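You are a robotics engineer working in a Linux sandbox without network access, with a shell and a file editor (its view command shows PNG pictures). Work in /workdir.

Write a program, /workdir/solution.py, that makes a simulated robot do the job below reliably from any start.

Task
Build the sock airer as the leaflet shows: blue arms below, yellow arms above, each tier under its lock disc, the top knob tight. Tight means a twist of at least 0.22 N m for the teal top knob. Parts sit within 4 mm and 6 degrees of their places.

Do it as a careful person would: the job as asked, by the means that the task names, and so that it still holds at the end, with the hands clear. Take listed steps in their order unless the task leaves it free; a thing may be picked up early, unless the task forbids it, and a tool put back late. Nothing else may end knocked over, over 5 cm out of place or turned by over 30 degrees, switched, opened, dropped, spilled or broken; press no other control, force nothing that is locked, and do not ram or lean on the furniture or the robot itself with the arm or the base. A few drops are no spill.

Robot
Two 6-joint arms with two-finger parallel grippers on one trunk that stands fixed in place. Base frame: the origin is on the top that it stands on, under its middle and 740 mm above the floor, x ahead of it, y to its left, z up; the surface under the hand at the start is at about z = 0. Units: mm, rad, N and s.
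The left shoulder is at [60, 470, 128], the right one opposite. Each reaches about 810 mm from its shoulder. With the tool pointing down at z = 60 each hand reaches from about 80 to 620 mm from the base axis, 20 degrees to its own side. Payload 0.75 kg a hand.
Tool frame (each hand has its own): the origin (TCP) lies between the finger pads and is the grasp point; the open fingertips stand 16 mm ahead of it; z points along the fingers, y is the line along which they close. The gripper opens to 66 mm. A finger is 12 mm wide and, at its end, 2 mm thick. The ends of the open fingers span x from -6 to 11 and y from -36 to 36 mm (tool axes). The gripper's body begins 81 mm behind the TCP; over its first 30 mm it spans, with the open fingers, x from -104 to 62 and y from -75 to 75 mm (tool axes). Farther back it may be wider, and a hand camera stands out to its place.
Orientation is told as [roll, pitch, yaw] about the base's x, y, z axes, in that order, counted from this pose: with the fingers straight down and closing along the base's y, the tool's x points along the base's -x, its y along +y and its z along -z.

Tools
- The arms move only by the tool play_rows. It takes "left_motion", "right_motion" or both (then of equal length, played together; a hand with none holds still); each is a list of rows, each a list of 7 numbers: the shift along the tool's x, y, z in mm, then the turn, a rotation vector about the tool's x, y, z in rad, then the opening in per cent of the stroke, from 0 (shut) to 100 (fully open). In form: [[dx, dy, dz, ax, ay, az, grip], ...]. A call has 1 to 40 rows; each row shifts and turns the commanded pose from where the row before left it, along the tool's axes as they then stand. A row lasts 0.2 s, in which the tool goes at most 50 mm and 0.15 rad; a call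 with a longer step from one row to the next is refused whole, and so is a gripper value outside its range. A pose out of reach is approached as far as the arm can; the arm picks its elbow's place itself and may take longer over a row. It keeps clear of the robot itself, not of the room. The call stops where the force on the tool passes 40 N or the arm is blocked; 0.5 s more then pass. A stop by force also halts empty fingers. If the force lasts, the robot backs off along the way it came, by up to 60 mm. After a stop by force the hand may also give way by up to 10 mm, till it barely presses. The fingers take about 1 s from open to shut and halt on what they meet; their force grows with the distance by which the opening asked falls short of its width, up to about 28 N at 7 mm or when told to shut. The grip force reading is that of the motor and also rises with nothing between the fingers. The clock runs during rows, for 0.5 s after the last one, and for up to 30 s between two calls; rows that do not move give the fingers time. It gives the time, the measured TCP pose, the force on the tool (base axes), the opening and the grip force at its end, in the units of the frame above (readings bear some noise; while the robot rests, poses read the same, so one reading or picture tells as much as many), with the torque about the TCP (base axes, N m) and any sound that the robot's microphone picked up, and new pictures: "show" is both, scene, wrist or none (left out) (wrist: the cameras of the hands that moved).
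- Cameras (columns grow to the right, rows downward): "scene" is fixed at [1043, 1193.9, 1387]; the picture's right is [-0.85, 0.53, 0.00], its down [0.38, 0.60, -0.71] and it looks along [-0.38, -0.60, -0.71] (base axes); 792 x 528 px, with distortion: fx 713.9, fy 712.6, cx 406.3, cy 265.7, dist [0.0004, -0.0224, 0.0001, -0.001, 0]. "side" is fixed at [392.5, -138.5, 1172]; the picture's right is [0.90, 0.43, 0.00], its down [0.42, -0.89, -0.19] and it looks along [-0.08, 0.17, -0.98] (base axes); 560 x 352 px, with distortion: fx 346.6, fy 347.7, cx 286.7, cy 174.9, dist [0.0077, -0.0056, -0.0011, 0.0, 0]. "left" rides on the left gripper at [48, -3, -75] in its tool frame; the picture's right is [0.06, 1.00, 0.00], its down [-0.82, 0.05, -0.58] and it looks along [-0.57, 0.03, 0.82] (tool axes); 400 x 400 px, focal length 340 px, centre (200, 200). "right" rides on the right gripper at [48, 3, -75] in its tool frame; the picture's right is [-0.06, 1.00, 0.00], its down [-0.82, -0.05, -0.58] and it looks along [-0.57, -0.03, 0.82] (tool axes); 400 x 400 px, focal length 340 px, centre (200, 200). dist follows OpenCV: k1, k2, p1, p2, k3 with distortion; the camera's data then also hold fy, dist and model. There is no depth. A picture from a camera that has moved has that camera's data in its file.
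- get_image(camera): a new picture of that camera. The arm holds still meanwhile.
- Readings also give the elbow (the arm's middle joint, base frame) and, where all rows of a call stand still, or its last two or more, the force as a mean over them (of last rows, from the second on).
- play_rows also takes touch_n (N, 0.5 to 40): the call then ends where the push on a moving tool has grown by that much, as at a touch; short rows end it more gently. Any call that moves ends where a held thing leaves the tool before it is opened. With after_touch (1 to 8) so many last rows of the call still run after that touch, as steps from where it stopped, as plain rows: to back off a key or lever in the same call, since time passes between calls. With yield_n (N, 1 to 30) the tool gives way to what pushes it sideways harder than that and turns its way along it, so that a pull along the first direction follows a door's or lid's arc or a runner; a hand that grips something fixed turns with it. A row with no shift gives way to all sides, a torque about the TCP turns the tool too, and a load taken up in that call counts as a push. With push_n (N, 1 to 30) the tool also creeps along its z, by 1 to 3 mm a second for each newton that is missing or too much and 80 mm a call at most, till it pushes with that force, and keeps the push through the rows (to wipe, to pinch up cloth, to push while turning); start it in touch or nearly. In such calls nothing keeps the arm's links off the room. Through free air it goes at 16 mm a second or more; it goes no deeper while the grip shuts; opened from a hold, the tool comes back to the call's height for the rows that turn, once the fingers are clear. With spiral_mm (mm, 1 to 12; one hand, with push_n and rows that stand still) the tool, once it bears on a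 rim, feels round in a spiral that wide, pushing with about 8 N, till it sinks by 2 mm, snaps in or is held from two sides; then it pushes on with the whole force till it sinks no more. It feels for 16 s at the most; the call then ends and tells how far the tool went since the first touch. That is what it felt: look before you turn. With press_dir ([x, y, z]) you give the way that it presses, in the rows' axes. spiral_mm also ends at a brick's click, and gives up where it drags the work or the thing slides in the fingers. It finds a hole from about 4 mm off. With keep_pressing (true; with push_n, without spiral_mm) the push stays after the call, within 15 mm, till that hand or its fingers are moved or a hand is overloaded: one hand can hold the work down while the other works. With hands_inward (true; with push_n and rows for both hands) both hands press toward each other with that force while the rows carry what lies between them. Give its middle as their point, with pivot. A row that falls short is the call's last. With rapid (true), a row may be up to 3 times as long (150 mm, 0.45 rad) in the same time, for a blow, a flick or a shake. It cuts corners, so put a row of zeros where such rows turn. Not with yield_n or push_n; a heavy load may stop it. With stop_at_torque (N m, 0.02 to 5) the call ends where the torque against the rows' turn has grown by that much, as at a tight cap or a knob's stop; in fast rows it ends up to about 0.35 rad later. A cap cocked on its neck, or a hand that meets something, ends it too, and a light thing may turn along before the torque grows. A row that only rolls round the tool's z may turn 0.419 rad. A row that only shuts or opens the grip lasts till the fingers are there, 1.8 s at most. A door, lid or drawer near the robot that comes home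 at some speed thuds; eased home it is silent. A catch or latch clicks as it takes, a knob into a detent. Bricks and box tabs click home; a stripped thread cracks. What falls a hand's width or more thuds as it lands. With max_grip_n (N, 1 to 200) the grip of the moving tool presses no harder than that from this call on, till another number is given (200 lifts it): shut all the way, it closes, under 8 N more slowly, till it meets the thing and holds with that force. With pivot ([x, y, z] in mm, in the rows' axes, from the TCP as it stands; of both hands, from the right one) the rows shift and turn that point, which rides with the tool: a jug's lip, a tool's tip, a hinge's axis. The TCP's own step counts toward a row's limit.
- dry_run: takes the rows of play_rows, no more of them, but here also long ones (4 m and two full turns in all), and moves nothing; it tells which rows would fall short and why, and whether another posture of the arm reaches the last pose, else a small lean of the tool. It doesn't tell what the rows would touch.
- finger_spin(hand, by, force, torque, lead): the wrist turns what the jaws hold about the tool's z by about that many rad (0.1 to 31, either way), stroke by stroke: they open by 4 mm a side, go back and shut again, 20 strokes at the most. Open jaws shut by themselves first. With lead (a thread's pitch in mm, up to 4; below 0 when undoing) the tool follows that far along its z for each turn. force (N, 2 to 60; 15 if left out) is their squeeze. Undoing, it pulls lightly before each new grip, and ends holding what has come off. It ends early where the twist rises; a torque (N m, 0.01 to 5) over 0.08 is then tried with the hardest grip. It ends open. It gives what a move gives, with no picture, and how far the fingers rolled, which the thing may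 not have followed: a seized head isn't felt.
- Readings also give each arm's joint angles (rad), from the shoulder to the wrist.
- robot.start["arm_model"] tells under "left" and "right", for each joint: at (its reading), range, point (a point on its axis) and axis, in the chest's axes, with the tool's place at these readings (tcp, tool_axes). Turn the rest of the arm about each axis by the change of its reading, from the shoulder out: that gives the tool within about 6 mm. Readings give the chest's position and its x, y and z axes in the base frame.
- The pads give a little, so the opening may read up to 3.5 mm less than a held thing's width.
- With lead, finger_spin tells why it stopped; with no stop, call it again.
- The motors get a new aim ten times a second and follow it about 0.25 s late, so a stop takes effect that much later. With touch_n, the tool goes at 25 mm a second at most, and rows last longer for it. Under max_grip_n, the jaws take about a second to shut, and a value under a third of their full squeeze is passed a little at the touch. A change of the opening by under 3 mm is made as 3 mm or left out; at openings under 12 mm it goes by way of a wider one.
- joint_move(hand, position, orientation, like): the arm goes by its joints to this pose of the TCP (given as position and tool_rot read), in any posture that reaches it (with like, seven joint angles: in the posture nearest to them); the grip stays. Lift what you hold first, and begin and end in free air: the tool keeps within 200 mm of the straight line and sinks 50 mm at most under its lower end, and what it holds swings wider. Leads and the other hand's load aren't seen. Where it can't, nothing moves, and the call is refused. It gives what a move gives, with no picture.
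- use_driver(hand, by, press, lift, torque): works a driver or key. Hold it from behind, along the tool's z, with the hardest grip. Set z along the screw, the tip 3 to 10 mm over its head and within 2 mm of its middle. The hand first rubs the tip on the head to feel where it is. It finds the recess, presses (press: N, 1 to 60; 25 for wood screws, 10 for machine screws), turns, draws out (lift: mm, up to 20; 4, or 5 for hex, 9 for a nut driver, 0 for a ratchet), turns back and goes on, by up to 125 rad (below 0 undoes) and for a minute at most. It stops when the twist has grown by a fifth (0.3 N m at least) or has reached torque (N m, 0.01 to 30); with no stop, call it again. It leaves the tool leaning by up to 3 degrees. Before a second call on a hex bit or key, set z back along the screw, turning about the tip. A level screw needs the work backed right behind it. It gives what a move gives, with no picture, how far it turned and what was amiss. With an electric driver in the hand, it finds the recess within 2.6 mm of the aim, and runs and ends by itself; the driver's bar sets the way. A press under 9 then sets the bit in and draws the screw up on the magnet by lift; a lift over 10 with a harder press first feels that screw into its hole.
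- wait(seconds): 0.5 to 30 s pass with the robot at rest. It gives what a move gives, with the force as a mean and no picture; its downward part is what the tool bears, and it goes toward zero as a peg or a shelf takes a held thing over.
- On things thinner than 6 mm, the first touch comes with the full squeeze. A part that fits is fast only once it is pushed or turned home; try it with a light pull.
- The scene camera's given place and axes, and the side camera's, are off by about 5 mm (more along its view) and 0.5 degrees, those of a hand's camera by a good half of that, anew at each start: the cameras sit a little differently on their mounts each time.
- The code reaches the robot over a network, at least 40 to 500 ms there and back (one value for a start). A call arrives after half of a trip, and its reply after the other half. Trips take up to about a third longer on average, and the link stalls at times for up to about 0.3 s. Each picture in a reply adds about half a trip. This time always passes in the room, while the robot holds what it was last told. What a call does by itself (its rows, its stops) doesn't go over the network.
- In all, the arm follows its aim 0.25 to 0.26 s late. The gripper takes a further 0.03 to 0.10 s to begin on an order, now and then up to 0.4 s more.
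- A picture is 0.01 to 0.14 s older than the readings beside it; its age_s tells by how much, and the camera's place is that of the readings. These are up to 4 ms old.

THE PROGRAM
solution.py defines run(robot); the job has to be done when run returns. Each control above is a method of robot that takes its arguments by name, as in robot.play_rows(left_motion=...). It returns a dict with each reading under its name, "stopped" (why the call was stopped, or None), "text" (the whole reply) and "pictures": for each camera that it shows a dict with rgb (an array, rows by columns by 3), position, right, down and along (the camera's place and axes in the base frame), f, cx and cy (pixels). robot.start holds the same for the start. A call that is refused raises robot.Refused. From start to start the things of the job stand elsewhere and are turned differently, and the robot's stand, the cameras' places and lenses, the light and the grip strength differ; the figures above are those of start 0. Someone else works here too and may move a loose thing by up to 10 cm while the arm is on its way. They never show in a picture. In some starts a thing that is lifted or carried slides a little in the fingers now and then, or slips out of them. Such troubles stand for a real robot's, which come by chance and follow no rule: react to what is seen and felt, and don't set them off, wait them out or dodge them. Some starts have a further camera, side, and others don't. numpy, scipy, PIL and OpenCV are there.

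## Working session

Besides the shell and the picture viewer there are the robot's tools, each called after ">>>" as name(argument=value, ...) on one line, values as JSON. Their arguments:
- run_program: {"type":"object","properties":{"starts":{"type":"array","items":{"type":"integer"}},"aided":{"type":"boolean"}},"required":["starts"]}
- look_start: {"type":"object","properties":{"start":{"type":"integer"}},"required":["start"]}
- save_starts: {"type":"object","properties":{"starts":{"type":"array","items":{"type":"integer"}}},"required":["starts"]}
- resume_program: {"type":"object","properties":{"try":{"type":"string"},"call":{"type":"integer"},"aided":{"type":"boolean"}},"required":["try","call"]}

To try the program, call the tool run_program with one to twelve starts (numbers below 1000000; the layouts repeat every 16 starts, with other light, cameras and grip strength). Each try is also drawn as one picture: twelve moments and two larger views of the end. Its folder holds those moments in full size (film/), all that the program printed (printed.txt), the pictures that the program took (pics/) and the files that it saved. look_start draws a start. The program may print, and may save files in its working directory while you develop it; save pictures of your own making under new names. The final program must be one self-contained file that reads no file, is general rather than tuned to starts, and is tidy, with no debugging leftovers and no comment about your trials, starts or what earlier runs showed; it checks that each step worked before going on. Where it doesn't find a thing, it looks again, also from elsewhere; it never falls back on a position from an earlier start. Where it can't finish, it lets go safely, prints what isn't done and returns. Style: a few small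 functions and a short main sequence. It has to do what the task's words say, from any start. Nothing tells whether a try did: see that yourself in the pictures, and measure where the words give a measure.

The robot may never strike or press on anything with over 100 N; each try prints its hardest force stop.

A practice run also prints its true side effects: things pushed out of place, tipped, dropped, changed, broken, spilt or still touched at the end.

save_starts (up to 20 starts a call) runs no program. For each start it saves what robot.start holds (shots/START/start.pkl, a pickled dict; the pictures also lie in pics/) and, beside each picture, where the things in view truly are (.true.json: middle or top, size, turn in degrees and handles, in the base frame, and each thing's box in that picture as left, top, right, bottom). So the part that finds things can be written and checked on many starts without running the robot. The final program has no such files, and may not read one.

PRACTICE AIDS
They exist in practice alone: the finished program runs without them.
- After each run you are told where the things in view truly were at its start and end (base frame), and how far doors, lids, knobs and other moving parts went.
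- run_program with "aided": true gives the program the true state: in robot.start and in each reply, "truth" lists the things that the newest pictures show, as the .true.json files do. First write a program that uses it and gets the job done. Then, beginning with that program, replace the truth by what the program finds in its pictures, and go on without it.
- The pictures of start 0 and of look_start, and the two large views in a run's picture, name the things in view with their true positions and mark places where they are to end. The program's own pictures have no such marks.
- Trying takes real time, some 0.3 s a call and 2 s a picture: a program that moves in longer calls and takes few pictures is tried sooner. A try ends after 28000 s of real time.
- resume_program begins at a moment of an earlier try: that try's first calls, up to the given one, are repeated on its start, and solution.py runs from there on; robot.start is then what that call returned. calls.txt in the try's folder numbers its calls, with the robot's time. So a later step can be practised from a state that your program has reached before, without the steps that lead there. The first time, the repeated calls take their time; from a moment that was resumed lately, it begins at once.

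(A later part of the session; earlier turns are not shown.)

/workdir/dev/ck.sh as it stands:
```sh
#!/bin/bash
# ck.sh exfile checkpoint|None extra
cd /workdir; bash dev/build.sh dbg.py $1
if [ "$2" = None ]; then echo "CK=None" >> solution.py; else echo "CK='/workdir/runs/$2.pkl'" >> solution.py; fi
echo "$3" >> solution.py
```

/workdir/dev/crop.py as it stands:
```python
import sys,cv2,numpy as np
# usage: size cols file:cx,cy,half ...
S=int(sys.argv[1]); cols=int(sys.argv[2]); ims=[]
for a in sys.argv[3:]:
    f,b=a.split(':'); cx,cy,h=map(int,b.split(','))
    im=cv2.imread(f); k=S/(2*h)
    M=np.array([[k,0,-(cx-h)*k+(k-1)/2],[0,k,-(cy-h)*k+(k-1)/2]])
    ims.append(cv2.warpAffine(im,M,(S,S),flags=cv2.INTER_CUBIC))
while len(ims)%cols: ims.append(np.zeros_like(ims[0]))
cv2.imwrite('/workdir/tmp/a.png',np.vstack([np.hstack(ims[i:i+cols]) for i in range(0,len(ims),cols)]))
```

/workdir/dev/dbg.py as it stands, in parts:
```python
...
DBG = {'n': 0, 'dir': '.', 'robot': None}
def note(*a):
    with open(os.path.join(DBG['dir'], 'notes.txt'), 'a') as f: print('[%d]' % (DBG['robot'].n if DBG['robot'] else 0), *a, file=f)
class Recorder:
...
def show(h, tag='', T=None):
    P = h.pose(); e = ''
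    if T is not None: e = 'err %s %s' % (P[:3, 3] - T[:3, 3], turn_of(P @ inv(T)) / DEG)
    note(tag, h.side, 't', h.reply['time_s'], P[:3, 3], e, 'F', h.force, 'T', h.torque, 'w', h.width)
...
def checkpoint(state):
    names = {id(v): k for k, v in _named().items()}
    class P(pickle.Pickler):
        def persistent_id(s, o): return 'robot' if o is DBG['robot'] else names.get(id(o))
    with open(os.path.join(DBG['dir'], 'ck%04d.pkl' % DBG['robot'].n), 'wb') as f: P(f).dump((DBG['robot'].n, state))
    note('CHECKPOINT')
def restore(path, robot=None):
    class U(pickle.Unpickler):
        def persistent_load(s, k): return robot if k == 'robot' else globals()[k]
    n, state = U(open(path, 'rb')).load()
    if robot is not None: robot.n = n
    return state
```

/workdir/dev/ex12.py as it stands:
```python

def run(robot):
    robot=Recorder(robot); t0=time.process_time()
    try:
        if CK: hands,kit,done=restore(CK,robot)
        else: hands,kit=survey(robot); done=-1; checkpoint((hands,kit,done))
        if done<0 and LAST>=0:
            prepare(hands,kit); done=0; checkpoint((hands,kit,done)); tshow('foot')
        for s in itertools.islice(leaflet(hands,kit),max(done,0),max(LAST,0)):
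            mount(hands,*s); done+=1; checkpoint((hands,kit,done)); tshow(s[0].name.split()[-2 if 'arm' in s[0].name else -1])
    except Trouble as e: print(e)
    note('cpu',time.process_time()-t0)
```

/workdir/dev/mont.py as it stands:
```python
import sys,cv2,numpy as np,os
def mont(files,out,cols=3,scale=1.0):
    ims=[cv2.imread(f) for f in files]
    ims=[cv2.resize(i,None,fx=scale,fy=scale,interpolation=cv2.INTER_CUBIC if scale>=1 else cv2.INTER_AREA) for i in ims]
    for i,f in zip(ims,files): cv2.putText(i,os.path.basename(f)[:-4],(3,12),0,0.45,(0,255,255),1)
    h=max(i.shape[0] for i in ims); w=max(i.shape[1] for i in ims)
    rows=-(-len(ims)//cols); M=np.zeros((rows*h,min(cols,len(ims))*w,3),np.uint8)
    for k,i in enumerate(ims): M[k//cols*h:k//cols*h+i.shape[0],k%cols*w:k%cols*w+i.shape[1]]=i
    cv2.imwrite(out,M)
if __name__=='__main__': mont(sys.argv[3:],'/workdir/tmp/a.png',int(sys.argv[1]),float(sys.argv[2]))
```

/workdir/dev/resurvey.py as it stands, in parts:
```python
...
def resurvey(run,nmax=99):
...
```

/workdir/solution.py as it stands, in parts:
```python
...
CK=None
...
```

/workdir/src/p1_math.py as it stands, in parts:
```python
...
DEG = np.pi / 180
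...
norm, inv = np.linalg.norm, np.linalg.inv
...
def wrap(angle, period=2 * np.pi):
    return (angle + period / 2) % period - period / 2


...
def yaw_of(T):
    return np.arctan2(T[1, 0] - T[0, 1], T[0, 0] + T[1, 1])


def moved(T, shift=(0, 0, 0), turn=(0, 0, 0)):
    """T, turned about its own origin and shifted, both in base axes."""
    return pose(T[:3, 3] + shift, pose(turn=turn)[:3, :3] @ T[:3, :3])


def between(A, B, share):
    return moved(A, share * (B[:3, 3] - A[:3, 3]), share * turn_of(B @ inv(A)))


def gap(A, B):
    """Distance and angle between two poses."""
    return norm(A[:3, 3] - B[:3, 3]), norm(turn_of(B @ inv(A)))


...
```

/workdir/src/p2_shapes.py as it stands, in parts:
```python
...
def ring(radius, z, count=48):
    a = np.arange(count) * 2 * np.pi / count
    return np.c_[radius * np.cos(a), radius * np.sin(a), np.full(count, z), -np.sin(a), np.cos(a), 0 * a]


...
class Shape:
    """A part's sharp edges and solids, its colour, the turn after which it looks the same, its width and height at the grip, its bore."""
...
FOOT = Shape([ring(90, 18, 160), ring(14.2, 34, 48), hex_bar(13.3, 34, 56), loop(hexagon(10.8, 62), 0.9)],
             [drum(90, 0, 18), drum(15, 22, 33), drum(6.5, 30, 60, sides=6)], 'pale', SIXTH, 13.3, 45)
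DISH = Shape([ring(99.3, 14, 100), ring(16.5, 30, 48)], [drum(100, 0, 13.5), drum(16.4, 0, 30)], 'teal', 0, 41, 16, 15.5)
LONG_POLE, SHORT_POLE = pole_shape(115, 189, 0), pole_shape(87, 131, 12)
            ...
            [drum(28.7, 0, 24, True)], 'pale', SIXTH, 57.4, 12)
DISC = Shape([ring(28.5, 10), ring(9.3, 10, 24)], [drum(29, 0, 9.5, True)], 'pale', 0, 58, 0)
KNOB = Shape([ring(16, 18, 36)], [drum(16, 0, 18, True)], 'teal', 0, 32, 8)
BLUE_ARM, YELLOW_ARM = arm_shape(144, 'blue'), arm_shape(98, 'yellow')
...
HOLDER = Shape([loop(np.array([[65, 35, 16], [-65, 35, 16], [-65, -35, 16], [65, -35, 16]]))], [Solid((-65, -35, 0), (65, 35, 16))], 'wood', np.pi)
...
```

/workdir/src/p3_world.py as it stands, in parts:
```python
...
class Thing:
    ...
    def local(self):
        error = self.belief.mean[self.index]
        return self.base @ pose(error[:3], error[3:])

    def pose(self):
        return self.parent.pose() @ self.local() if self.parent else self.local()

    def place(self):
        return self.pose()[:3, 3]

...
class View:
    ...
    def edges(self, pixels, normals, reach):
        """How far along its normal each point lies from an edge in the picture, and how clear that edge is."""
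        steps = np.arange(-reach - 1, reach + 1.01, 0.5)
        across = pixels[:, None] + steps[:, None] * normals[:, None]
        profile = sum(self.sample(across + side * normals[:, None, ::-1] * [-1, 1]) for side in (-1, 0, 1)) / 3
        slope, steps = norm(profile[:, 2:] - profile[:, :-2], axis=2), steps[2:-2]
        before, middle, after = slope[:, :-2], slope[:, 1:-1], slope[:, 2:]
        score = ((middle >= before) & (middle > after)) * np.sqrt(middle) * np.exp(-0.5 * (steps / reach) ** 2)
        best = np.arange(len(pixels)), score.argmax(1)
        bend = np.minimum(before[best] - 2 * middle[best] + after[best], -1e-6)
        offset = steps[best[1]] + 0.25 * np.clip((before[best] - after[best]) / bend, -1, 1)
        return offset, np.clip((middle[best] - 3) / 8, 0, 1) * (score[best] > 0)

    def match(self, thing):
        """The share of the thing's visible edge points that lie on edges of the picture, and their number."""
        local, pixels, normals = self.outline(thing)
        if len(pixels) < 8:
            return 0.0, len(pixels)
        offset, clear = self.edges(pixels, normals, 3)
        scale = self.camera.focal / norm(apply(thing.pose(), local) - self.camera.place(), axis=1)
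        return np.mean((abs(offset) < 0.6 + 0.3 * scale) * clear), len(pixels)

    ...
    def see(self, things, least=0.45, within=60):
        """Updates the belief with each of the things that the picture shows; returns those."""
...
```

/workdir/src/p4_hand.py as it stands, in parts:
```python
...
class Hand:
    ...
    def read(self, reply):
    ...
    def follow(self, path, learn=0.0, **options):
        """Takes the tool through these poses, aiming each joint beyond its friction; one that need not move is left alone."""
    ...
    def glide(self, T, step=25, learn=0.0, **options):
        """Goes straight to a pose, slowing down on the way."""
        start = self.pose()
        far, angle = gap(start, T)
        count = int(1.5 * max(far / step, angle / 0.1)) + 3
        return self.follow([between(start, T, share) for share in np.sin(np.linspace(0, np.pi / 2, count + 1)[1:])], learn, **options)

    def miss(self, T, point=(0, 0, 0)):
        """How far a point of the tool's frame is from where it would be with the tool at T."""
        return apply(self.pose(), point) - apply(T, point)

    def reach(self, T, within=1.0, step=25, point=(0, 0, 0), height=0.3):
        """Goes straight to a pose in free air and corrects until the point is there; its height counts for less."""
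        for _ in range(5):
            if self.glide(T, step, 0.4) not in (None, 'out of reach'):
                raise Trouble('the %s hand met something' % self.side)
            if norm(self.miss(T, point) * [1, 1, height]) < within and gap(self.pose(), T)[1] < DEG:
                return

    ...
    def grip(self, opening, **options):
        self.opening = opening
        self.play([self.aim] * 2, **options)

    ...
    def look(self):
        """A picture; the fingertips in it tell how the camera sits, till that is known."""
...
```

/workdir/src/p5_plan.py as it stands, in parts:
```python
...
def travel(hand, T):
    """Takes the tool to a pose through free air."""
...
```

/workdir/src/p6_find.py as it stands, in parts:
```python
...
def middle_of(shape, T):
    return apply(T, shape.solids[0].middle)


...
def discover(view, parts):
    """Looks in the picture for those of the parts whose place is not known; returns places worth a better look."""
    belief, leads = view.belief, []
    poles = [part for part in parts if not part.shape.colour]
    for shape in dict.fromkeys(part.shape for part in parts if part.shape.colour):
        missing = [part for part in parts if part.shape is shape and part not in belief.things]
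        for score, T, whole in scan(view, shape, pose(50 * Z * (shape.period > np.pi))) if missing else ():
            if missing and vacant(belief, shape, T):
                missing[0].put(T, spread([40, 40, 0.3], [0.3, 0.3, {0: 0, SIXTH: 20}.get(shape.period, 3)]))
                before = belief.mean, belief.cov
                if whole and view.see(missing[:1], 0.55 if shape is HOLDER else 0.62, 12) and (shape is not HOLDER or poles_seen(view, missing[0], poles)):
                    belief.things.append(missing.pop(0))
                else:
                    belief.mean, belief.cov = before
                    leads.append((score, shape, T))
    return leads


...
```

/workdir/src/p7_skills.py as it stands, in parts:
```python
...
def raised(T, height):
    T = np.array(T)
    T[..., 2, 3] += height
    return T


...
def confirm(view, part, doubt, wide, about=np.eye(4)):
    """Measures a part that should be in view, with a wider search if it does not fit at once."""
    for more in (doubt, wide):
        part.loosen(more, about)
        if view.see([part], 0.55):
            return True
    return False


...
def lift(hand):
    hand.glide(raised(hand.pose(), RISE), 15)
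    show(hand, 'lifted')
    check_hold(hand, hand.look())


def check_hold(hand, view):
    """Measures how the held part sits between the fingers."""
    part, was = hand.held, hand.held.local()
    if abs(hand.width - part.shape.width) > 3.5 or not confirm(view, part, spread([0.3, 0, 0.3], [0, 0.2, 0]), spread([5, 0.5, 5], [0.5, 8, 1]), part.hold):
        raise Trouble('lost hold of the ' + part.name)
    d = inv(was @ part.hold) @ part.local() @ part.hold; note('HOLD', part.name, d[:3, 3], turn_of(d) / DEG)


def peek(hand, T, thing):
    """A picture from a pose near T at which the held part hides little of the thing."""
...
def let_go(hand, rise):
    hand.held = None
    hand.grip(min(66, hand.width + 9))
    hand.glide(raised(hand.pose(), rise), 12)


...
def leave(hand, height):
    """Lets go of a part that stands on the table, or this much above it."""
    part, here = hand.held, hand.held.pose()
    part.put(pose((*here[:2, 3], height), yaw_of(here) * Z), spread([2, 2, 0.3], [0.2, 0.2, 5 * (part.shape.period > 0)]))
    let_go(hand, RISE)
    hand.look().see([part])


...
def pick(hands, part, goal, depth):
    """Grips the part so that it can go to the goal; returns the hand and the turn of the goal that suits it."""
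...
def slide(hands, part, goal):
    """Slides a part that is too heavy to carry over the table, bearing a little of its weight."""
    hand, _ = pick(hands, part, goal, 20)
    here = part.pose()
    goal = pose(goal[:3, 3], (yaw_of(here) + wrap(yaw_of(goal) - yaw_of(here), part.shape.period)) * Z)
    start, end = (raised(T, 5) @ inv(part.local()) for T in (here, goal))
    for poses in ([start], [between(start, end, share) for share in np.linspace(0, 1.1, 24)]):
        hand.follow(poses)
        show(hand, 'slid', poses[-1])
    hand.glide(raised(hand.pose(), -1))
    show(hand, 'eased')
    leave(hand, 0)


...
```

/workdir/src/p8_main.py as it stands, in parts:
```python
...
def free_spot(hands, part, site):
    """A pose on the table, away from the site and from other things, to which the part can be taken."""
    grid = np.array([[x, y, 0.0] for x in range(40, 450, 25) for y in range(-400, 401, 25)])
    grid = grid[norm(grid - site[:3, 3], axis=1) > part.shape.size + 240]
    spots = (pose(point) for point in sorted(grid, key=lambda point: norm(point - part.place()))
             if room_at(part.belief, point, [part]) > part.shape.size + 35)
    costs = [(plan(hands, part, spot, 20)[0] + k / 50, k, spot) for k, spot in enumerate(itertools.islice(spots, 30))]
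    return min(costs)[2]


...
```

```bash
cd /workdir; for d in runs/020_*; do echo $d; grep -E "FOOT|slid|eased|truth.*airer foo|SEATED|WRIG|cpu|>>" $d/notes.txt | cut -c1-150; done
```

```text
runs/020_start12
[121] FOOT [191.77  -7.34   0.32] 16.683905899394134 [175.  20.   0.] 29.999999999999996
[121]    truth [('airer foo', [198.0, -8.0, 31.0], 77.0, 0)]
[130] slid left t 397.6 [193.52   0.08  55.34] err [ 0.08  2.81 -4.99] [ 0.77  0.02 -0.74] F [ -1.3   4.7 -15.5] T [-0.24 -0.11  0.  ] w 14.0
[131] slid left t 403.0 [185.42  26.65  55.98] err [ 9.23 -0.89 -3.93] [-0.17 -0.92 -0.41] F [ 5.3 -9.1 -5.6] T [ 0.03  0.09 -0.14] w 14.0
[132] eased left t 404.2 [185.21  26.84  56.  ]  F [ 1.5  4.9 10.9] T [ 0.24  0.28 -0.23] w 14.0
[137] FOOT [182.99  22.15   0.  ] 29.263611231132476 [175.  20.   0.] 29.999999999999996
[137]    truth [('airer foo', [191.0, 21.0, 31.0], 89.0, 0)]
[137] FOOT [182.99  22.15   0.  ] 29.263611231132476 [175.  20.   0.] 29.999999999999996
[137]    truth [('airer foo', [191.0, 21.0, 31.0], 89.0, 0)]
[137]    truth [('airer foo', [191.0, 21.0, 31.0], 89.0, 0)]
[164] SEATED dish 0.7950302063650057 0
[193] SEATED long pole -2.6001078010488072 0
[197] cpu 57.433280735
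runs/020_start14
[104] FOOT [221.85 -50.8    1.01] 29.209202579860513 [175.  20.   0.] 29.999999999999996
[104]    truth [('airer foo', [220.0, -50.0, 31.0], 90.0, 0)]
[113] slid right t 329.7 [223.51 -56.5   57.5 ] err [-0.52 -2.16 -4.91] [-0.72  0.2   0.51] F [  0.8   0.5 -14.1] T [ 0.33 -0.27 -0.03] w 14.0
[114] slid right t 335.1 [197.99  11.02  56.57] err [ 25.29 -11.91  -4.53] [-1.94 -0.63 -2.39] F [  2.9 -13.5  -2. ] T [ 0.16 -0.24 -0.05] w 14.0
[115] eased right t 336.4 [197.99  11.02  56.57]  F [ 5.6 -3.6  5.8] T [-0.12 -0.04 -0.04] w 13.8
[125] FOOT [195.15  15.7    0.32] 29.47261037376541 [175.  20.   0.] 29.999999999999996
[125]    truth [('airer foo', [194.0, 11.0, 31.0], 87.0, 0)]
[134] slid left t 373.0 [197.47  22.16  55.79] err [-0.4  2.2 -4.9] [ 0.64  0.1  -0.69] F [ -1.9   2.8 -16.4] T [-0.2  -0.18 -0.04] w 14.0
[135] slid left t 378.4 [191.97  27.65  56.01] err [16.34  2.6  -4.08] [-0.11 -0.49  0.64] F [ 8.3 -5.9 -5.4] T [-0.23 -0.06 -0.19] w 14.0
[136] eased left t 379.6 [191.86  27.75  56.02]  F [5.5 4.2 6.8] T [-0.03  0.28 -0.22] w 13.8
[145] FOOT [189.43  24.18   0.28] 30.367756623504413 [175.  20.   0.] 29.999999999999996
[145]    truth [('airer foo', [188.0, 20.0, 31.0], 90.0, 0)]
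[156] slid left t 410.5 [191.86  28.21  56.43] err [-0.1  0.1 -4.9] [ 0.05 -0.02  0.  ] F [  0.9  -3.3 -14.2] T [-0.17 -0.04 -0.02] w 13.8
[157] slid left t 415.9 [191.05  29.31  56.83] err [14.8   5.03 -3.94] [ 0.58 -0.7   1.04] F [  5.2   0.3 -12.6] T [-0.01 -0.09 -0.02] w 13.8
[158] eased left t 417.1 [190.95  29.31  56.73]  F [2.8 5.3 7.5] T [-0.2  -0.01 -0.02] w 13.8
[163]    truth [('airer foo', [186.0, 22.0, 31.0], 91.0, 0)]
[190] SEATED dish 0.5988302188344328 0
[219] SEATED long pole -1.586459236564167 0
[223] cpu 61.458261539
runs/020_start2
[93] FOOT [178.24  23.     0.52] -2.6439405172311345 [175.  50.   0.] 29.999999999999996
[93]    truth [('airer foo', [176.0, 24.0, 31.0], 177.0, 0)]
[103] slid left t 296.4 [180.37  27.25  55.55] err [-0.53  1.79 -4.96] [ 0.62  0.28 -0.  ] F [ -0.6   1.  -11.4] T [-0.28 -0.06  0.06] w 13.9
[104] slid left t 301.8 [177.7   51.72  55.99] err [-1.04 -0.74 -3.81] [0.46 0.18 1.95] F [  2.4 -13.3  -0.9] T [0.3  0.01 0.26] w 14.9
[105] eased left t 302.9 [177.51  51.82  56.1 ]  F [-2.7  2.8  9.3] T [ 0.21 -0.12  0.3 ] w 14.9
[110] FOOT [173.29  52.07   0.08] -19.75420010831039 [175.  50.   0.] 29.999999999999996
[110]    truth [('airer foo', [172.0, 52.0, 31.0], 160.0, 0)]
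[118] slid left t 316.7 [177.71  54.69  56.69] err [-0.33  1.7  -5.15] [ 0.5   0.06 -0.15] F [ -0.5   0.1 -16.9] T [-0.22  0.1   0.06] w 13.9
[119] slid left t 322.1 [181.38  53.42  57.05] err [ 1.32  3.72 -4.58] [1.55 0.08 2.49] F [-4.1  8.4 -3.7] T [-0.38 -0.02  0.43] w 14.2
[120] eased left t 323.3 [181.52  53.51  56.98]  F [-0.3  0.7 11.2] T [ 0.2  -0.1   0.33] w 14.2
[125] FOOT [176.79  54.26   0.07] -23.351827697600797 [175.  50.   0.] 29.999999999999996
[125]    truth [('airer foo', [175.0, 54.0, 31.0], 156.0, 0)]
[133] slid left t 337.1 [181.8   55.13  54.07] err [-0.02  0.5  -5.02] [ 0.17 -0.1  -0.03] F [  1.6  -4.2 -13.9] T [-0.22  0.08  0.11] w 13.8
[134] slid left t 342.5 [182.8   55.6   54.23] err [ 3.02  6.06 -4.69] [1.43 0.02 2.97] F [-2.   8.3 -3.5] T [-0.29 -0.2   0.44] w 13.9
[135] eased left t 343.7 [182.89  55.6   54.23]  F [ 0.4  1.8 10. ] T [-0.03  0.05  0.45] w 13.9
[140]    truth [('airer foo', [176.0, 56.0, 31.0], 154.0, 0)]
[164] SEATED dish -0.4613763407875737 0
[194] SEATED long pole -1.961018341581564 0
[198] cpu 51.423188804
runs/020_start3
[98]    >> ['heard: thud']
[120] cpu 63.539099068
runs/020_start4
[108] cpu 30.06727802
runs/020_start7
[89] FOOT [217.62  48.89   0.22] 28.667059116753013 [175.  50.   0.] 29.999999999999996
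[89]    truth [('airer foo', [220.0, 50.0, 31.0], 90.0, 0)]
[100] slid left t 313.1 [219.29  53.66  57.55] err [-0.27  0.95 -4.77] [ 0.39  0.09 -0.36] F [  1.1  -3.6 -13.3] T [-0.04 -0.09 -0.02] w 13.9
[101] slid left t 318.6 [195.06  61.73  58.27] err [22.15  7.9  -3.7 ] [ 0.61 -0.56  2.73] F [ 7.6 -1.9 -7.5] T [-0.11 -0.1   0.07] w 13.9
[102] eased left t 320.0 [192.3   61.33  57.99]  F [6.9 6.2 8.9] T [ 0.25  0.01 -0.06] w 13.9
[107] FOOT [189.75  58.04   0.04] 32.0563269175701 [175.  50.   0.] 29.999999999999996
[107]    truth [('airer foo', [192.0, 59.0, 31.0], 93.0, 0)]
[119] slid left t 342.4 [194.5   59.25  56.52] err [-0.41  1.11 -4.95] [0.36 0.   0.33] F [ -1.5   1.1 -17.5] T [-0.22 -0.03  0.1 ] w 13.9
[120] slid left t 348.0 [194.19  59.67  56.28] err [16.05 10.48 -5.08] [1.18 0.08 1.01] F [ 0.6 15.5 -0.9] T [-0.3   0.22 -0.05] w 13.9
[121] eased left t 349.3 [194.1   59.54  56.21]  F [4.7 6.7 6.2] T [-0.46  0.11 -0.12] w 13.9
[126] FOOT [189.82  59.86   0.01] 31.696859696418542 [175.  50.   0.] 29.999999999999996
[126]    truth [('airer foo', [192.0, 60.0, 31.0], 92.0, 0)]
[134] slid left t 365.4 [194.86  61.64  55.47] err [ 0.07  2.3  -4.79] [ 0.56 -0.03 -0.04] F [ -1.3   2.1 -19.2] T [-0.26 -0.03  0.05] w 14.5
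[135] slid left t 370.9 [181.45  51.49  55.96] err [ 2.83  2.43 -4.26] [ 0.55 -0.21 -0.51] F [  0.4   5.  -11.2] T [ 0.14 -0.02 -0.13] w 13.9
[136] eased left t 372.2 [181.44  51.49  55.76]  F [ 1.2  5.5 10.7] T [ 0.04 -0.14 -0.17] w 13.9
[141]    truth [('airer foo', [179.0, 52.0, 31.0], 91.0, 0)]
[164] SEATED dish -0.9945677503082138 0
[196] SEATED long pole -2.2159154370774843 0
[200] cpu 45.816360384
```

```bash
cd /workdir/runs && tail -32 020_start3/notes.txt | cut -c1-150 | grep -v HOLD; grep -o "dish([0-9.,]*" 020_start4/notes.txt | tr '\n' ' '; ls 020_start3/v*| tail -12 | tr '\n' ' '; python3 ../dev/mont.py 3 0.5 $(ls 020_start3/v*| tail -7 | sed -n '1p;2p;7p') $(grep "dish(" 020_start4/notes.txt | sed 's/^\[\([0-9]*\)\] see \([a-z]*\).*/\1 \2/' | uniq | head -3 | while read n s; do printf "020_start4/v%04d_%s.jpg " $n $s; done)
```

```text
[69] site [175. -10.] 30 [0.9 0.1 0.  0.9 0.8 0.7 0.6 0.6 0.9 0.4 3.3 3.2 2.6 2.1 1.  1.1] 19.35913718813906
[69] site [175.  20.] 30 [ 1.2  0.1  0.   1.   1.   1.   0.7  0.6  0.9  0.3 12.  12.   2.4  1.5  0.8  1. ] 36.60441715588645
[69] site [175.  50.] 30 [ 1.2  0.1  0.   1.3  1.1  1.4  0.8  0.9  1.   0.2 12.  12.   2.1  1.2  0.7  0.9] 36.96899075778809
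[69] site [175.  80.] 30 [ 1.2  0.1  0.   1.7  1.4  2.   1.3  1.5  1.1  0.2 12.  12.   2.2  1.1  0.7  0.8] 39.4433932742726
[69] site [205. -40.] 30 [ 0.9  0.1  0.1  0.8  0.8  0.7  0.7  0.7  0.7  0.7  1.9  3.4 12.  12.   1.2  1.1] 37.70647204708847
[69] site [205. -10.] 30 [ 1.2  0.1  0.1  1.   0.9  0.7  0.6  0.6  0.8  0.6  1.6  3.1 12.  12.   0.9  0.9] 37.19287255096191
[69] site [205.  20.] 30 [ 1.2  0.1  0.   1.1  1.1  1.1  0.7  0.6  0.8  0.3  1.5 12.  12.   2.1  0.7  0.8] 36.36845193131992
[69] site [205.  50.] 30 [1.2 0.1 0.  1.3 1.2 1.5 1.  0.7 0.9 0.2 3.5 1.3 3.6 1.6 0.7 0.8] 19.586253802317323
[69] site [205.  80.] 30 [1.2 0.2 0.  1.6 1.5 2.6 2.  0.8 0.9 0.2 3.2 1.8 3.2 1.3 0.7 0.7] 22.00341089195586
[69] PLAN lock disc left 0.41236332031119916 [-4.87  1.3  17.81] 10.000000000000012 [ 0.95 -0.25  0.17]
[72] see left lock disc(0.76,75,0.3mm,0.2d)
[76] see left lock disc(0.75,75,0.3mm,0.3d)
[83] at grasp left t 282.6 [356.67  51.01  17.06] err [ 0.25 -0.32 -0.85] [-0.11 -0.06  0.17] F [ 1.7 -0.5  1.3] T [-0.19 -0.08  0.01] w 66.0
[85] lifted left t 286.4 [354.81  49.95  62.99]  F [-0.7 -1.2 -3.8] T [-0.08 -0.07  0.  ] w 57.0
[86] see left lock disc(0.71,66,0.5mm,0.1d)
[97] set down left t 302.7 [434.55  49.76  16.99] err [-0.02 -1.78  0.05] [-0.3  -0.46 -0.23] F [-0.4 -0.8  6.2] T [0.26 0.11 0.09] w 57.0
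[98]    >> ['heard: thud']
[100] see left !lock disc(0.12,73,0.0mm,0.0d)
[100] PLAN lock disc left 0.3811619765279336 [ 3.56 -3.56 17.81] 10.000000000000012 [-0.7   0.7   0.17]
[102] see left lock disc(0.85,74,0.6mm,0.0d)
[105] see left lock disc(0.82,75,0.7mm,0.2d)
[108] at grasp left t 324.5 [186.95 186.5   18.42] err [ 0.83 -0.37  0.6 ] [-0.01 -0.15  0.11] F [ 0.7 -1.3  1.1] T [0.01 0.05 0.03] w 66.0
[110] lifted left t 328.3 [187.91 184.44  63.66]  F [ 0.3  0.5 -2.7] T [-0.12  0.03  0.01] w 56.5
[111] see left lock disc(0.75,66,0.3mm,0.2d)
[115] set down left t 336.7 [314.71 219.85  18.4 ] err [-0.23  0.51  0.66] [ 0.18 -0.03  0.43] F [-1.8  3.  11.1] T [0.11 0.18 0.08] w 56.5
[118] see left lock disc(0.76,74,0.5mm,0.0d)
[118] PLAN knob left 0.282612978578227 [ 3.56 -3.56 19.3 ] 10.000000000000012 [-0.7   0.7   0.17]
[120] see left !knob(0.44,39,0.0mm,0.0d)
[120] see left !knob(0.44,39,0.0mm,0.0d)
[120] cpu 63.539099068
dish(0.57,146,0.0 dish(0.53,142,0.0 dish(0.52,144,0.0 dish(0.52,143,0.0 dish(0.52,143,0.0 020_start3/v0064_left.jpg 020_start3/v0067_left.jpg 020_start3/v0069_left.jpg 020_start3/v0072_left.jpg 020_start3/v0076_left.jpg 020_start3/v0086_left.jpg 020_start3/v0100_left.jpg 020_start3/v0102_left.jpg 020_start3/v0105_left.jpg 020_start3/v0111_left.jpg 020_start3/v0118_left.jpg 020_start3/v0120_left.jpg 
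```

View /workdir/tmp/a.png

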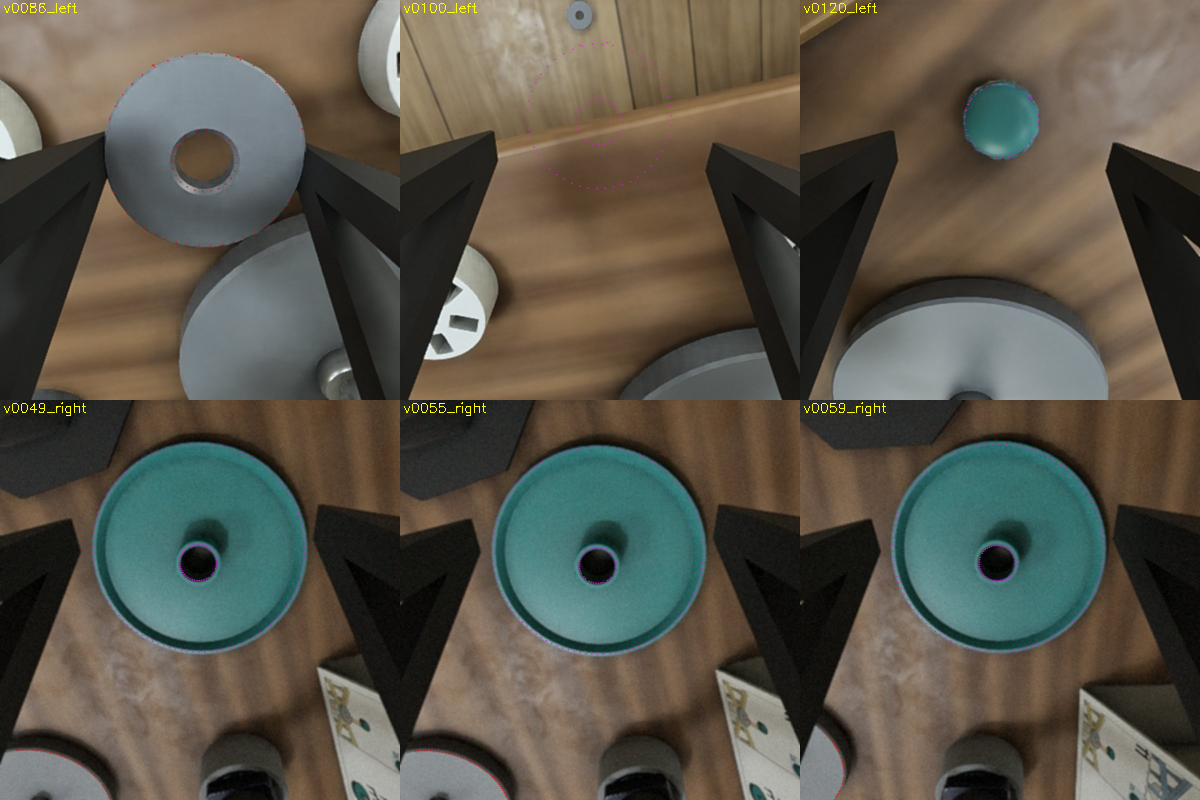

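```bash
cd /workdir/runs && python3 ../dev/crop.py 480 3 019_start14/v0084_right.jpg:400,300,130 019_start14/v0091_right.jpg:410,340,170 020_start3/v0120_left.jpg:400,240,110 020_start4/v0049_right.jpg:400,130,70 020_start4/v0049_right.jpg:400,470,70 020_start3/v0086_left.jpg:410,300,220
```

```text
(no output)
```

View /workdir/tmp/a.png

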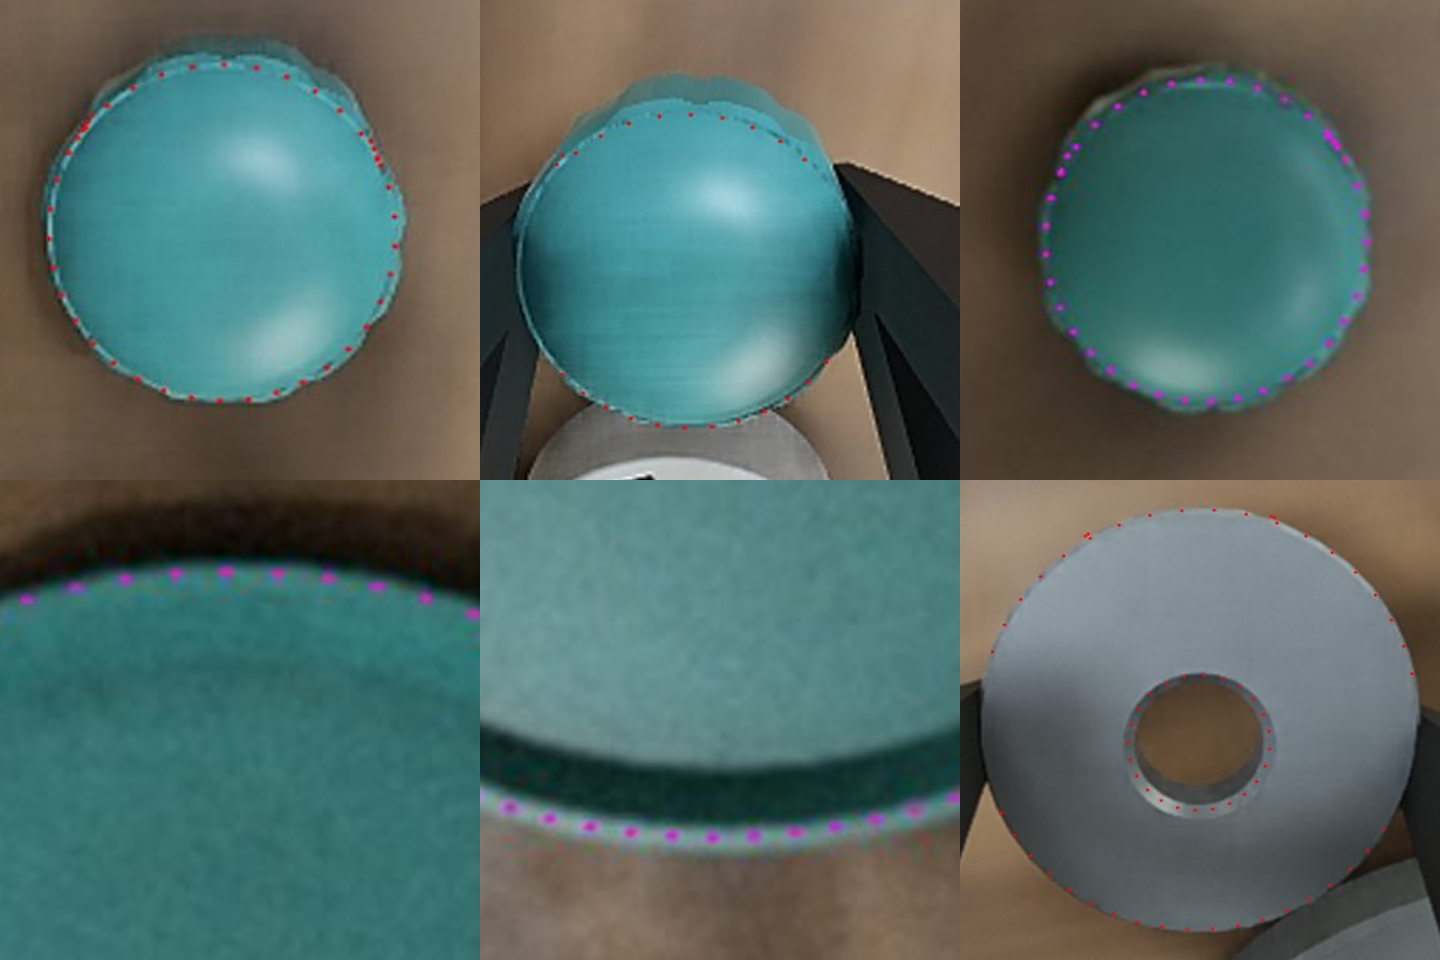

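```bash
cd /workdir && python3 - <<'E'
def sub(f,a,b):
    s=open(f).read(); assert a in s,(f,a); open(f,'w').write(s.replace(a,b))
sub('src/p2_shapes.py',"ring(99.3, 14, 100)","ring(100, 14, 140)")
sub('src/p2_shapes.py',"[ring(28.5, 10), ring(9.3, 10, 24)]","[ring(28.6, 10, 64), ring(9.9, 10, 32)]")
sub('src/p2_shapes.py',"KNOB = Shape([ring(16, 18, 36)]","KNOB = Shape([ring(16, 18, 64)]")
sub('src/p3_world.py',"""        slope, steps = norm(profile""","""        profile = profile + BOOST * (profile - profile.mean(-1, keepdims=True))
        slope, steps = norm(profile""")
E
cat > tmp/boost.sh <<'E'
mkdir -p tmp/b$1; sed "s#DBG\['robot'\]=rp#DBG['dir']='/workdir/tmp/b$1'; DBG['robot']=rp#; s#^import json#BOOST=$1; overlay=lambda *a:np.zeros((2,2,3),np.uint8)#" dev/resurvey.py > tmp/b$1/r.py; rm -f tmp/b$1/notes.txt
OMP_NUM_THREADS=1 python3 tmp/b$1/r.py runs/020_start{3,4,12,2} | grep views
python3 - <<F
import re,collections,numpy as np
D=collections.defaultdict(list)
for m in re.finditer(r'(!?)([a-z]+)\(([0-9.-]+),(\d+)',open('tmp/b$1/notes.txt').read()):
    if int(m[4])>=30: D[m[2]].append(float(m[3]))
for k,v in D.items(): print($1,k,len(v),np.percentile(v,[10,25,50,75,90]).round(2))
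F
E
bash tmp/boost.sh 0 > tmp/o0 & bash tmp/boost.sh 1.5 > tmp/o1; wait; cat tmp/o0 tmp/o1
```

```text
runs/020_start3 views 18 missing [] off [-4.3  -0.98] res [1.28 1.14 0.98 0.95 0.95] 0.7
runs/020_start4 views 20 missing [] off [-2.8   1.84] res [2.77 1.82 1.7  1.53 1.49] 1.1
runs/020_start12 views 23 missing [] off [-7.27  1.46] res [21.46 12.48  8.11  7.45  4.57] 2.3
runs/020_start2 views 16 missing [] off [ 2.49 -2.27] res [1.38 1.18 1.18 1.12 1.04] 0.8
0 finger 18 [0.9  0.93 0.98 1.   1.  ]
0 foot 35 [0.64 0.71 0.8  0.93 1.  ]
0 hub 40 [0.22 0.29 0.8  0.97 0.99]
0 disc 39 [0.67 0.78 0.85 0.92 0.97]
0 knob 13 [0.61 0.72 0.85 0.9  0.93]
0 arm 163 [0.51 0.68 0.78 0.88 0.92]
0 holder 52 [0.38 0.46 0.54 0.66 0.72]
0 pole 66 [0.12 0.15 0.23 0.3  0.69]
0 dish 17 [0.59 0.68 0.8  1.   1.  ]
runs/020_start3 views 28 missing ['dish'] off [ 0.13 -2.2 ] res [1.65 1.25 1.21 1.2  1.14] 0.9
runs/020_start4 views 18 missing [] off [-1.14  1.55] res [3.9  3.25 2.8  2.48 2.43] 2.1
runs/020_start12 views 23 missing [] off [-4.34  0.43] res [6.97 4.01 3.3  1.81 1.7 ] 1.6
runs/020_start2 views 14 missing [] off [ 1.45 -3.4 ] res [1.86 1.36 1.25 1.21 1.15] 0.9
1.5 finger 18 [0.93 0.98 0.99 1.   1.  ]
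1.5 foot 38 [0.61 0.71 0.78 0.92 0.97]
1.5 hub 45 [0.2  0.29 0.86 0.97 0.99]
1.5 disc 46 [0.63 0.78 0.88 0.93 0.98]
1.5 knob 15 [0.68 0.74 0.85 0.9  0.96]
1.5 arm 183 [0.65 0.75 0.86 0.9  0.96]
1.5 holder 48 [0.42 0.54 0.6  0.68 0.78]
1.5 pole 81 [0.13 0.18 0.23 0.29 0.65]
1.5 dish 13 [0.63 0.74 0.89 1.   1.  ]
```

```bash
cd /workdir && grep -n "dish" tmp/b1.5/notes.txt | cut -c1-120 | head -8; grep -n "dish(" runs/020_start3/notes.txt | cut -c1-120 | head -5;  python3 dev/mont.py 3 0.5 $(ls runs/020_start3/v*right.jpg | sed -n '5,10p')
```

```text
68:[35] see right !dish(0.59,156,0.0mm,0.0d)
178:[49] see right dish(0.63,184,0.9mm,0.0d)
225:[35] see right dish(0.99,160,1.5mm,0.0d)
227:[41] see right dish(1.00,185,1.9mm,0.2d)
231:[53] see right foot(0.71,77,1.8mm,0.2d) dish(1.00,184,1.4mm,0.2d)
232:[56] see right dish(0.99,186,0.8mm,0.1d)
233:[59] see right foot(0.61,81,2.8mm,0.4d) dish(0.89,186,0.8mm,0.4d)
234:[61] see right dish(1.00,183,0.9mm,0.1d)
64:[35] see right dish(1.00,124,2.1mm,0.1d)
65:[37] see right !foot(1.00,19,2.8mm,0.5d) blue arm(0.72,93,2.1mm,0.4d) dish(0.92,105,2.6mm,0.5d)
72:[43] see right hub(0.96,51,3.1mm,0.4d) blue arm(0.77,92,2.9mm,0.2d) dish(1.00,24,2.1mm,0.4d) blue arm(0.71,90,2.3mm,0
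91:[50] see left lock disc(1.00,72,0.9mm,0.1d) knob(0.54,35,0.8mm,0.1d) yellow arm(0.67,71,0.7mm,0.1d) yellow arm(0.61,8
95:[53] see right hub(0.95,96,3.6mm,0.5d) blue arm(0.79,99,2.2mm,0.3d) dish(1.00,23,2.7mm,0.4d) blue arm(0.79,99,2.1mm,0
```

View /workdir/tmp/a.png

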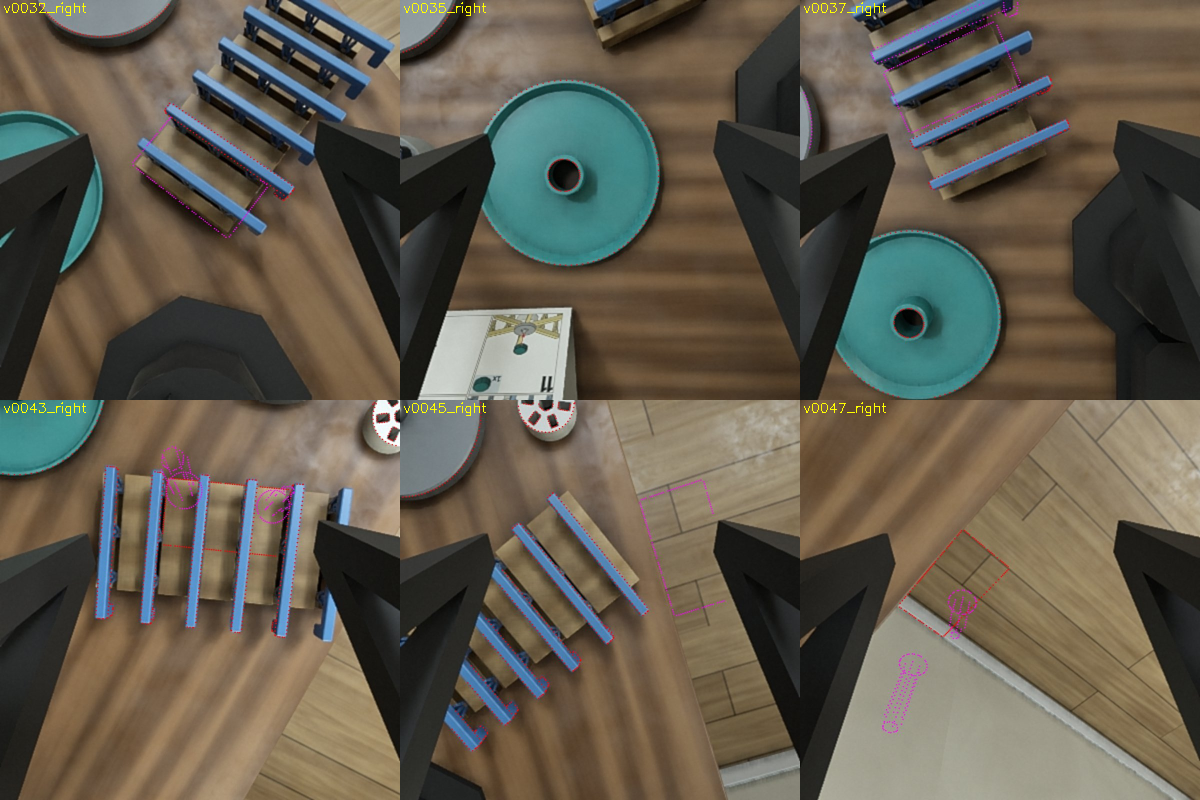

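```bash
cd /workdir && python3 - <<'E'
def sub(f,a,b):
    s=open(f).read(); assert a in s,(f,a); open(f,'w').write(s.replace(a,b))
sub('src/p3_world.py',"profile = profile + BOOST * (profile - profile.mean(-1, keepdims=True))","profile = 2.5 * profile - 1.5 * profile.mean(-1, keepdims=True)")
sub('src/p3_world.py',"""        scale = self.camera.focal / norm(""","""        offset = offset * np.sign(((pixels - pixels.mean(0)) * normals).sum(1))
        offset = offset - np.clip(np.median(offset), -0.7, 0.7)
        scale = self.camera.focal / norm(""")
sub('src/p6_find.py',"view.see(missing[:1], 0.55 if shape is HOLDER else 0.62, 12)","view.see(missing[:1], 0.5 if shape in (HOLDER, FOOT, DISH, KNOB) else 0.65, 12)")
f='src/p7_skills.py'
sub(f,"if view.see([part], 0.55):","if view.see([part], 0.4 if part.shape is KNOB else 0.55):")
s=open(f).read()
a=s.index("    here = part.pose()\n    goal = pose(goal"); b=s.index("    leave(hand, 0)")
s=s[:a]+'''    aim = raised(hand.pose(), 4)
    for _ in range(12):
        shift, turn = (goal[:3, 3] - part.place()) * [1, 1, 0], wrap(yaw_of(goal) - yaw_of(part.pose()), part.shape.period)
        share = min(0.8, 20 / (norm(shift) + 1), 0.15 / (abs(turn) + 0.01))
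        if norm(shift) < 5 and abs(turn) < 1.5 * DEG or gap(aim, hand.pose())[0] > 45:
            break
        last, aim = aim, moved(aim, share * shift, share * turn * Z)
        hand.follow([between(last, aim, k / 5) for k in range(1, 6)])
        show(hand, 'slid', aim)
    hand.glide(raised(hand.pose(), 1))
    show(hand, 'eased')
'''+s[b:]
open(f,'w').write(s)
sub('src/p8_main.py','''    grid = np.array([[x, y, 0.0] for x in range(40, 450, 25) for y in range(-400, 401, 25)])
    grid = grid[norm(grid - site[:3, 3], axis=1) > part.shape.size + 240]
''','''    grid = np.array([[x, y, 0.0] for x in range(0, 500, 20) for y in range(-480, 481, 20)])
    on_table = np.any([grid[:, 0] < x - 0.1 * abs(grid[:, 1] - y) for x, y, _ in (middle_of(t.shape, t.pose()) for t in part.belief.things)], 0)
    grid = grid[on_table & (norm(grid - site[:3, 3], axis=1) > part.shape.size + 240)]
''')
open('dev/ex13.py','w').write('''
def run(robot):
    robot=Recorder(robot)
    hands,kit,done=restore(CK,robot)
    knob,short=kit[KNOB][0],kit[SHORT_POLE][0]; seat=pose(132*Z)
    hand,turn=pick(hands,knob,short.pose()@seat,14); lift(hand)
    seat=seat@turn@pose(turn=35*DEG*Z)
    view=peek(hand,raised(short.pose()@seat,32)@inv(knob.local()),short); check_hold(hand,view); view.see([short,kit[DISC][1]])
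    back=inv(knob.local()); goal=short.pose()@seat; tip=knob.local()[:3,3]
    travel(hand,raised(goal,32)@back)
    for level in (26,20,15): hand.reach(raised(goal,level)@back,0.6 if level<16 else 3,6,tip); note(level,hand.miss(goal@back,tip),hand.force)
    hand.look().see([knob,kit[DISC][1]])
    checkpoint((hands,kit,seat))
    for level in (12,9,6,3,0):
        hand.glide(raised(goal,level)@back,4); m=hand.miss(goal@back,tip); note(level,m,hand.force)
        if m[2]>level+3.5: break
    hand.look().see([knob,kit[DISC][1]])
    for k in range(N):
        z=hand.miss(goal@back,tip)[2]
        def at(a,dz): return raised(goal,z+dz)@pose(turn=a*DEG*Z)@back
        st=hand.follow([at(a,-2.5) for a in np.linspace(0,-70,15)])
        P=hand.pose(); note('stroke',k,st,hand.miss(goal@back,tip),'yaw',yaw_of(inv(goal)@knob.pose())/DEG,'F',hand.force,'T',hand.torque,hand.torque@P[:3,2],hand.width)
        if abs(hand.torque@P[:3,2])>0.35: break
        z=hand.miss(goal@back,tip)[2]
        hand.grip(42)
        if k%4==0: hand.look().see([knob,kit[DISC][1]])
        hand.follow([at(a,0) for a in np.linspace(-70,0,10)]); note('   back',hand.miss(goal@back,tip))
        hand.grip(0)
    let_go(hand,40); hand.look().see([kit[DISC][1]])
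''')
E
grep PLAN runs/019_start15/notes.txt | cut -c1-100; bash dev/ck.sh ex13.py 019_start15/ck0699 N=24; tail -2 runs/019_start15/calls.txt
```

```text
[46] PLAN hub left 0.14995474513245008 [-4.36 -2.52 23.3 ] 10.000000000000012 [0.85 0.49 0.17]
[63] PLAN foot left 0.005479038524964903 [ 4.36  2.52 56.3 ] 10.000000000000012 [-0.85 -0.49  0.17]
[89] PLAN dish right 0.1257061292112155 [ 1.3   4.87 27.3 ] 10.000000000000012 [-0.25 -0.95  0.17]
[118] PLAN long pole left 0.022877757799356562 [  4.36   2.52 182.3 ] 10.000000000000012 [-0.85 -0.4
[145] PLAN hub right 0.11489707361909662 [-4.87 -1.3  23.3 ] 10.000000000000012 [0.95 0.25 0.17]
[176] PLAN blue arm right 1.0160559010171841 [16.87 -0.   16.84] 10.000000000000012 [-0.98  0.   -0.
[206] PLAN blue arm right 1.0181273747001716 [16.87 -0.   16.84] 10.000000000000012 [-0.98  0.   -0.
[235] PLAN blue arm right 1.0197827419665937 [16.87 -0.   16.84] 10.000000000000012 [-0.98  0.   -0.
[264] PLAN blue arm right 0.6705142937754082 [21.04 -0.   15.8 ] 10.000000000000012 [-0.98  0.    0.
[291] PLAN blue arm right 0.6542600446023727 [21.04 -0.   15.8 ] 10.000000000000012 [-0.98  0.    0.
[321] PLAN blue arm right 0.9139912640077983 [22.92 -0.   14.75] 19.999999999999993 [-0.94  0.    0.
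[352] PLAN lock disc left 0.30061865621173145 [-0.   -5.04 17.81] 10.000000000000012 [0.   0.98 0.17
[384] PLAN short pole left 0.3089173846242247 [ -0.    -8.6  121.89] 29.99999999999999 [0.   0.87 0.
[442] PLAN hub left 0.40248148318183696 [-7.45 -4.3  20.89] 29.99999999999999 [0.75 0.43 0.5 ]
[476] PLAN yellow arm left 1.7245916251128721 [20.6   0.   16.39] 29.99999999999999 [-0.87  0.   -0.
[506] PLAN yellow arm left 1.3143190447409951 [ 7.4   0.   13.39] 29.99999999999999 [ 0.87 -0.    0.
[537] PLAN yellow arm left 1.8227345028064146 [ 5.99  0.   11.76] 40.00000000000001 [ 0.77 -0.    0.
[572] PLAN yellow arm left 1.4288748889188332 [26.01 -0.   11.76] 40.00000000000001 [-0.77  0.    0.
[603] PLAN yellow arm left 0.8009249345217605 [22.92 -0.   14.75] 19.999999999999993 [-0.94  0.    0
[634] PLAN yellow arm left 1.1436797542028667 [22.92 -0.   14.75] 19.999999999999993 [-0.94  0.    0
[665] PLAN lock disc left 0.5615331598343827 [ 2.23  8.31 16.54] 29.99999999999999 [-0.22 -0.84  0.5
698 1320.2 s play_rows
699 1320.3 s get_image
```

>>> resume_program(try="019_start15", call=699, aided=true)

```text
start 15: the program ran to its end; ended at 1604 s after 142 calls; force stops 0; side effects: none; picture: runs/021_start15/film.png
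truly, at the start (base frame, mm): airer foot middle [184.0, 75.0, 31.0], turned 93.0 degrees; teal drip dish middle [62.0, -250.0, 15.0], turned 86.0 degrees; long airer pole middle [-2.0, 226.0, 111.0], turned 97.0 degrees; white hub middle [309.0, -110.0, 12.0], turned -90.0 degrees; long blue arm middle [453.0, -289.0, 33.0], turned 90.0 degrees; long blue arm middle [409.0, -290.0, 33.0], turned 90.0 degrees; long blue arm middle [365.0, -290.0, 33.0], turned 90.0 degrees; long blue arm middle [321.0, -290.0, 33.0], turned 90.0 degrees; long blue arm middle [277.0, -290.0, 33.0], turned 90.0 degrees; long blue arm middle [233.0, -291.0, 33.0], turned 90.0 degrees; grey lock disc middle [409.0, 196.0, 5.0], turned -140.0 degrees; short airer pole middle [-10.0, 295.0, 88.0], turned 97.0 degrees; white hub middle [356.0, 82.0, 12.0], turned -85.0 degrees; short yellow arm middle [453.0, 358.0, 33.0], turned 87.0 degrees; short yellow arm middle [409.0, 360.0, 33.0], turned 87.0 degrees; short yellow arm middle [365.0, 362.0, 33.0], turned 87.0 degrees
truly, at the end (base frame, mm): airer foot middle [174.0, 18.0, 31.0], turned 151.0 degrees; teal drip dish middle [174.0, 18.0, 37.0], turned -48.0 degrees; long airer pole middle [174.0, 18.0, 129.0], turned 27.0 degrees; white hub middle [174.0, 18.0, 161.0], turned -35.0 degrees; long blue arm middle [166.0, -66.0, 156.0], turned -95.0 degrees; long blue arm middle [97.0, -17.0, 156.0], turned -155.0 degrees; long blue arm middle [243.0, -31.0, 156.0], turned -35.0 degrees; long blue arm middle [105.0, 67.0, 156.0], turned 145.0 degrees; long blue arm middle [251.0, 53.0, 156.0], turned 25.0 degrees; long blue arm middle [182.0, 102.0, 156.0], turned 85.0 degrees; grey lock disc middle [175.0, 19.0, 322.0], turned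 -90.0 degrees; short airer pole middle [174.0, 18.0, 267.0], turned -157.0 degrees; white hub middle [174.0, 18.0, 292.0], turned 138.0 degrees; short yellow arm middle [187.0, 78.0, 288.0], turned 78.0 degrees; short yellow arm middle [128.0, 59.0, 288.0], turned 138.0 degrees; short yellow arm middle [233.0, 37.0, 288.0], turned 18.0 degrees
```

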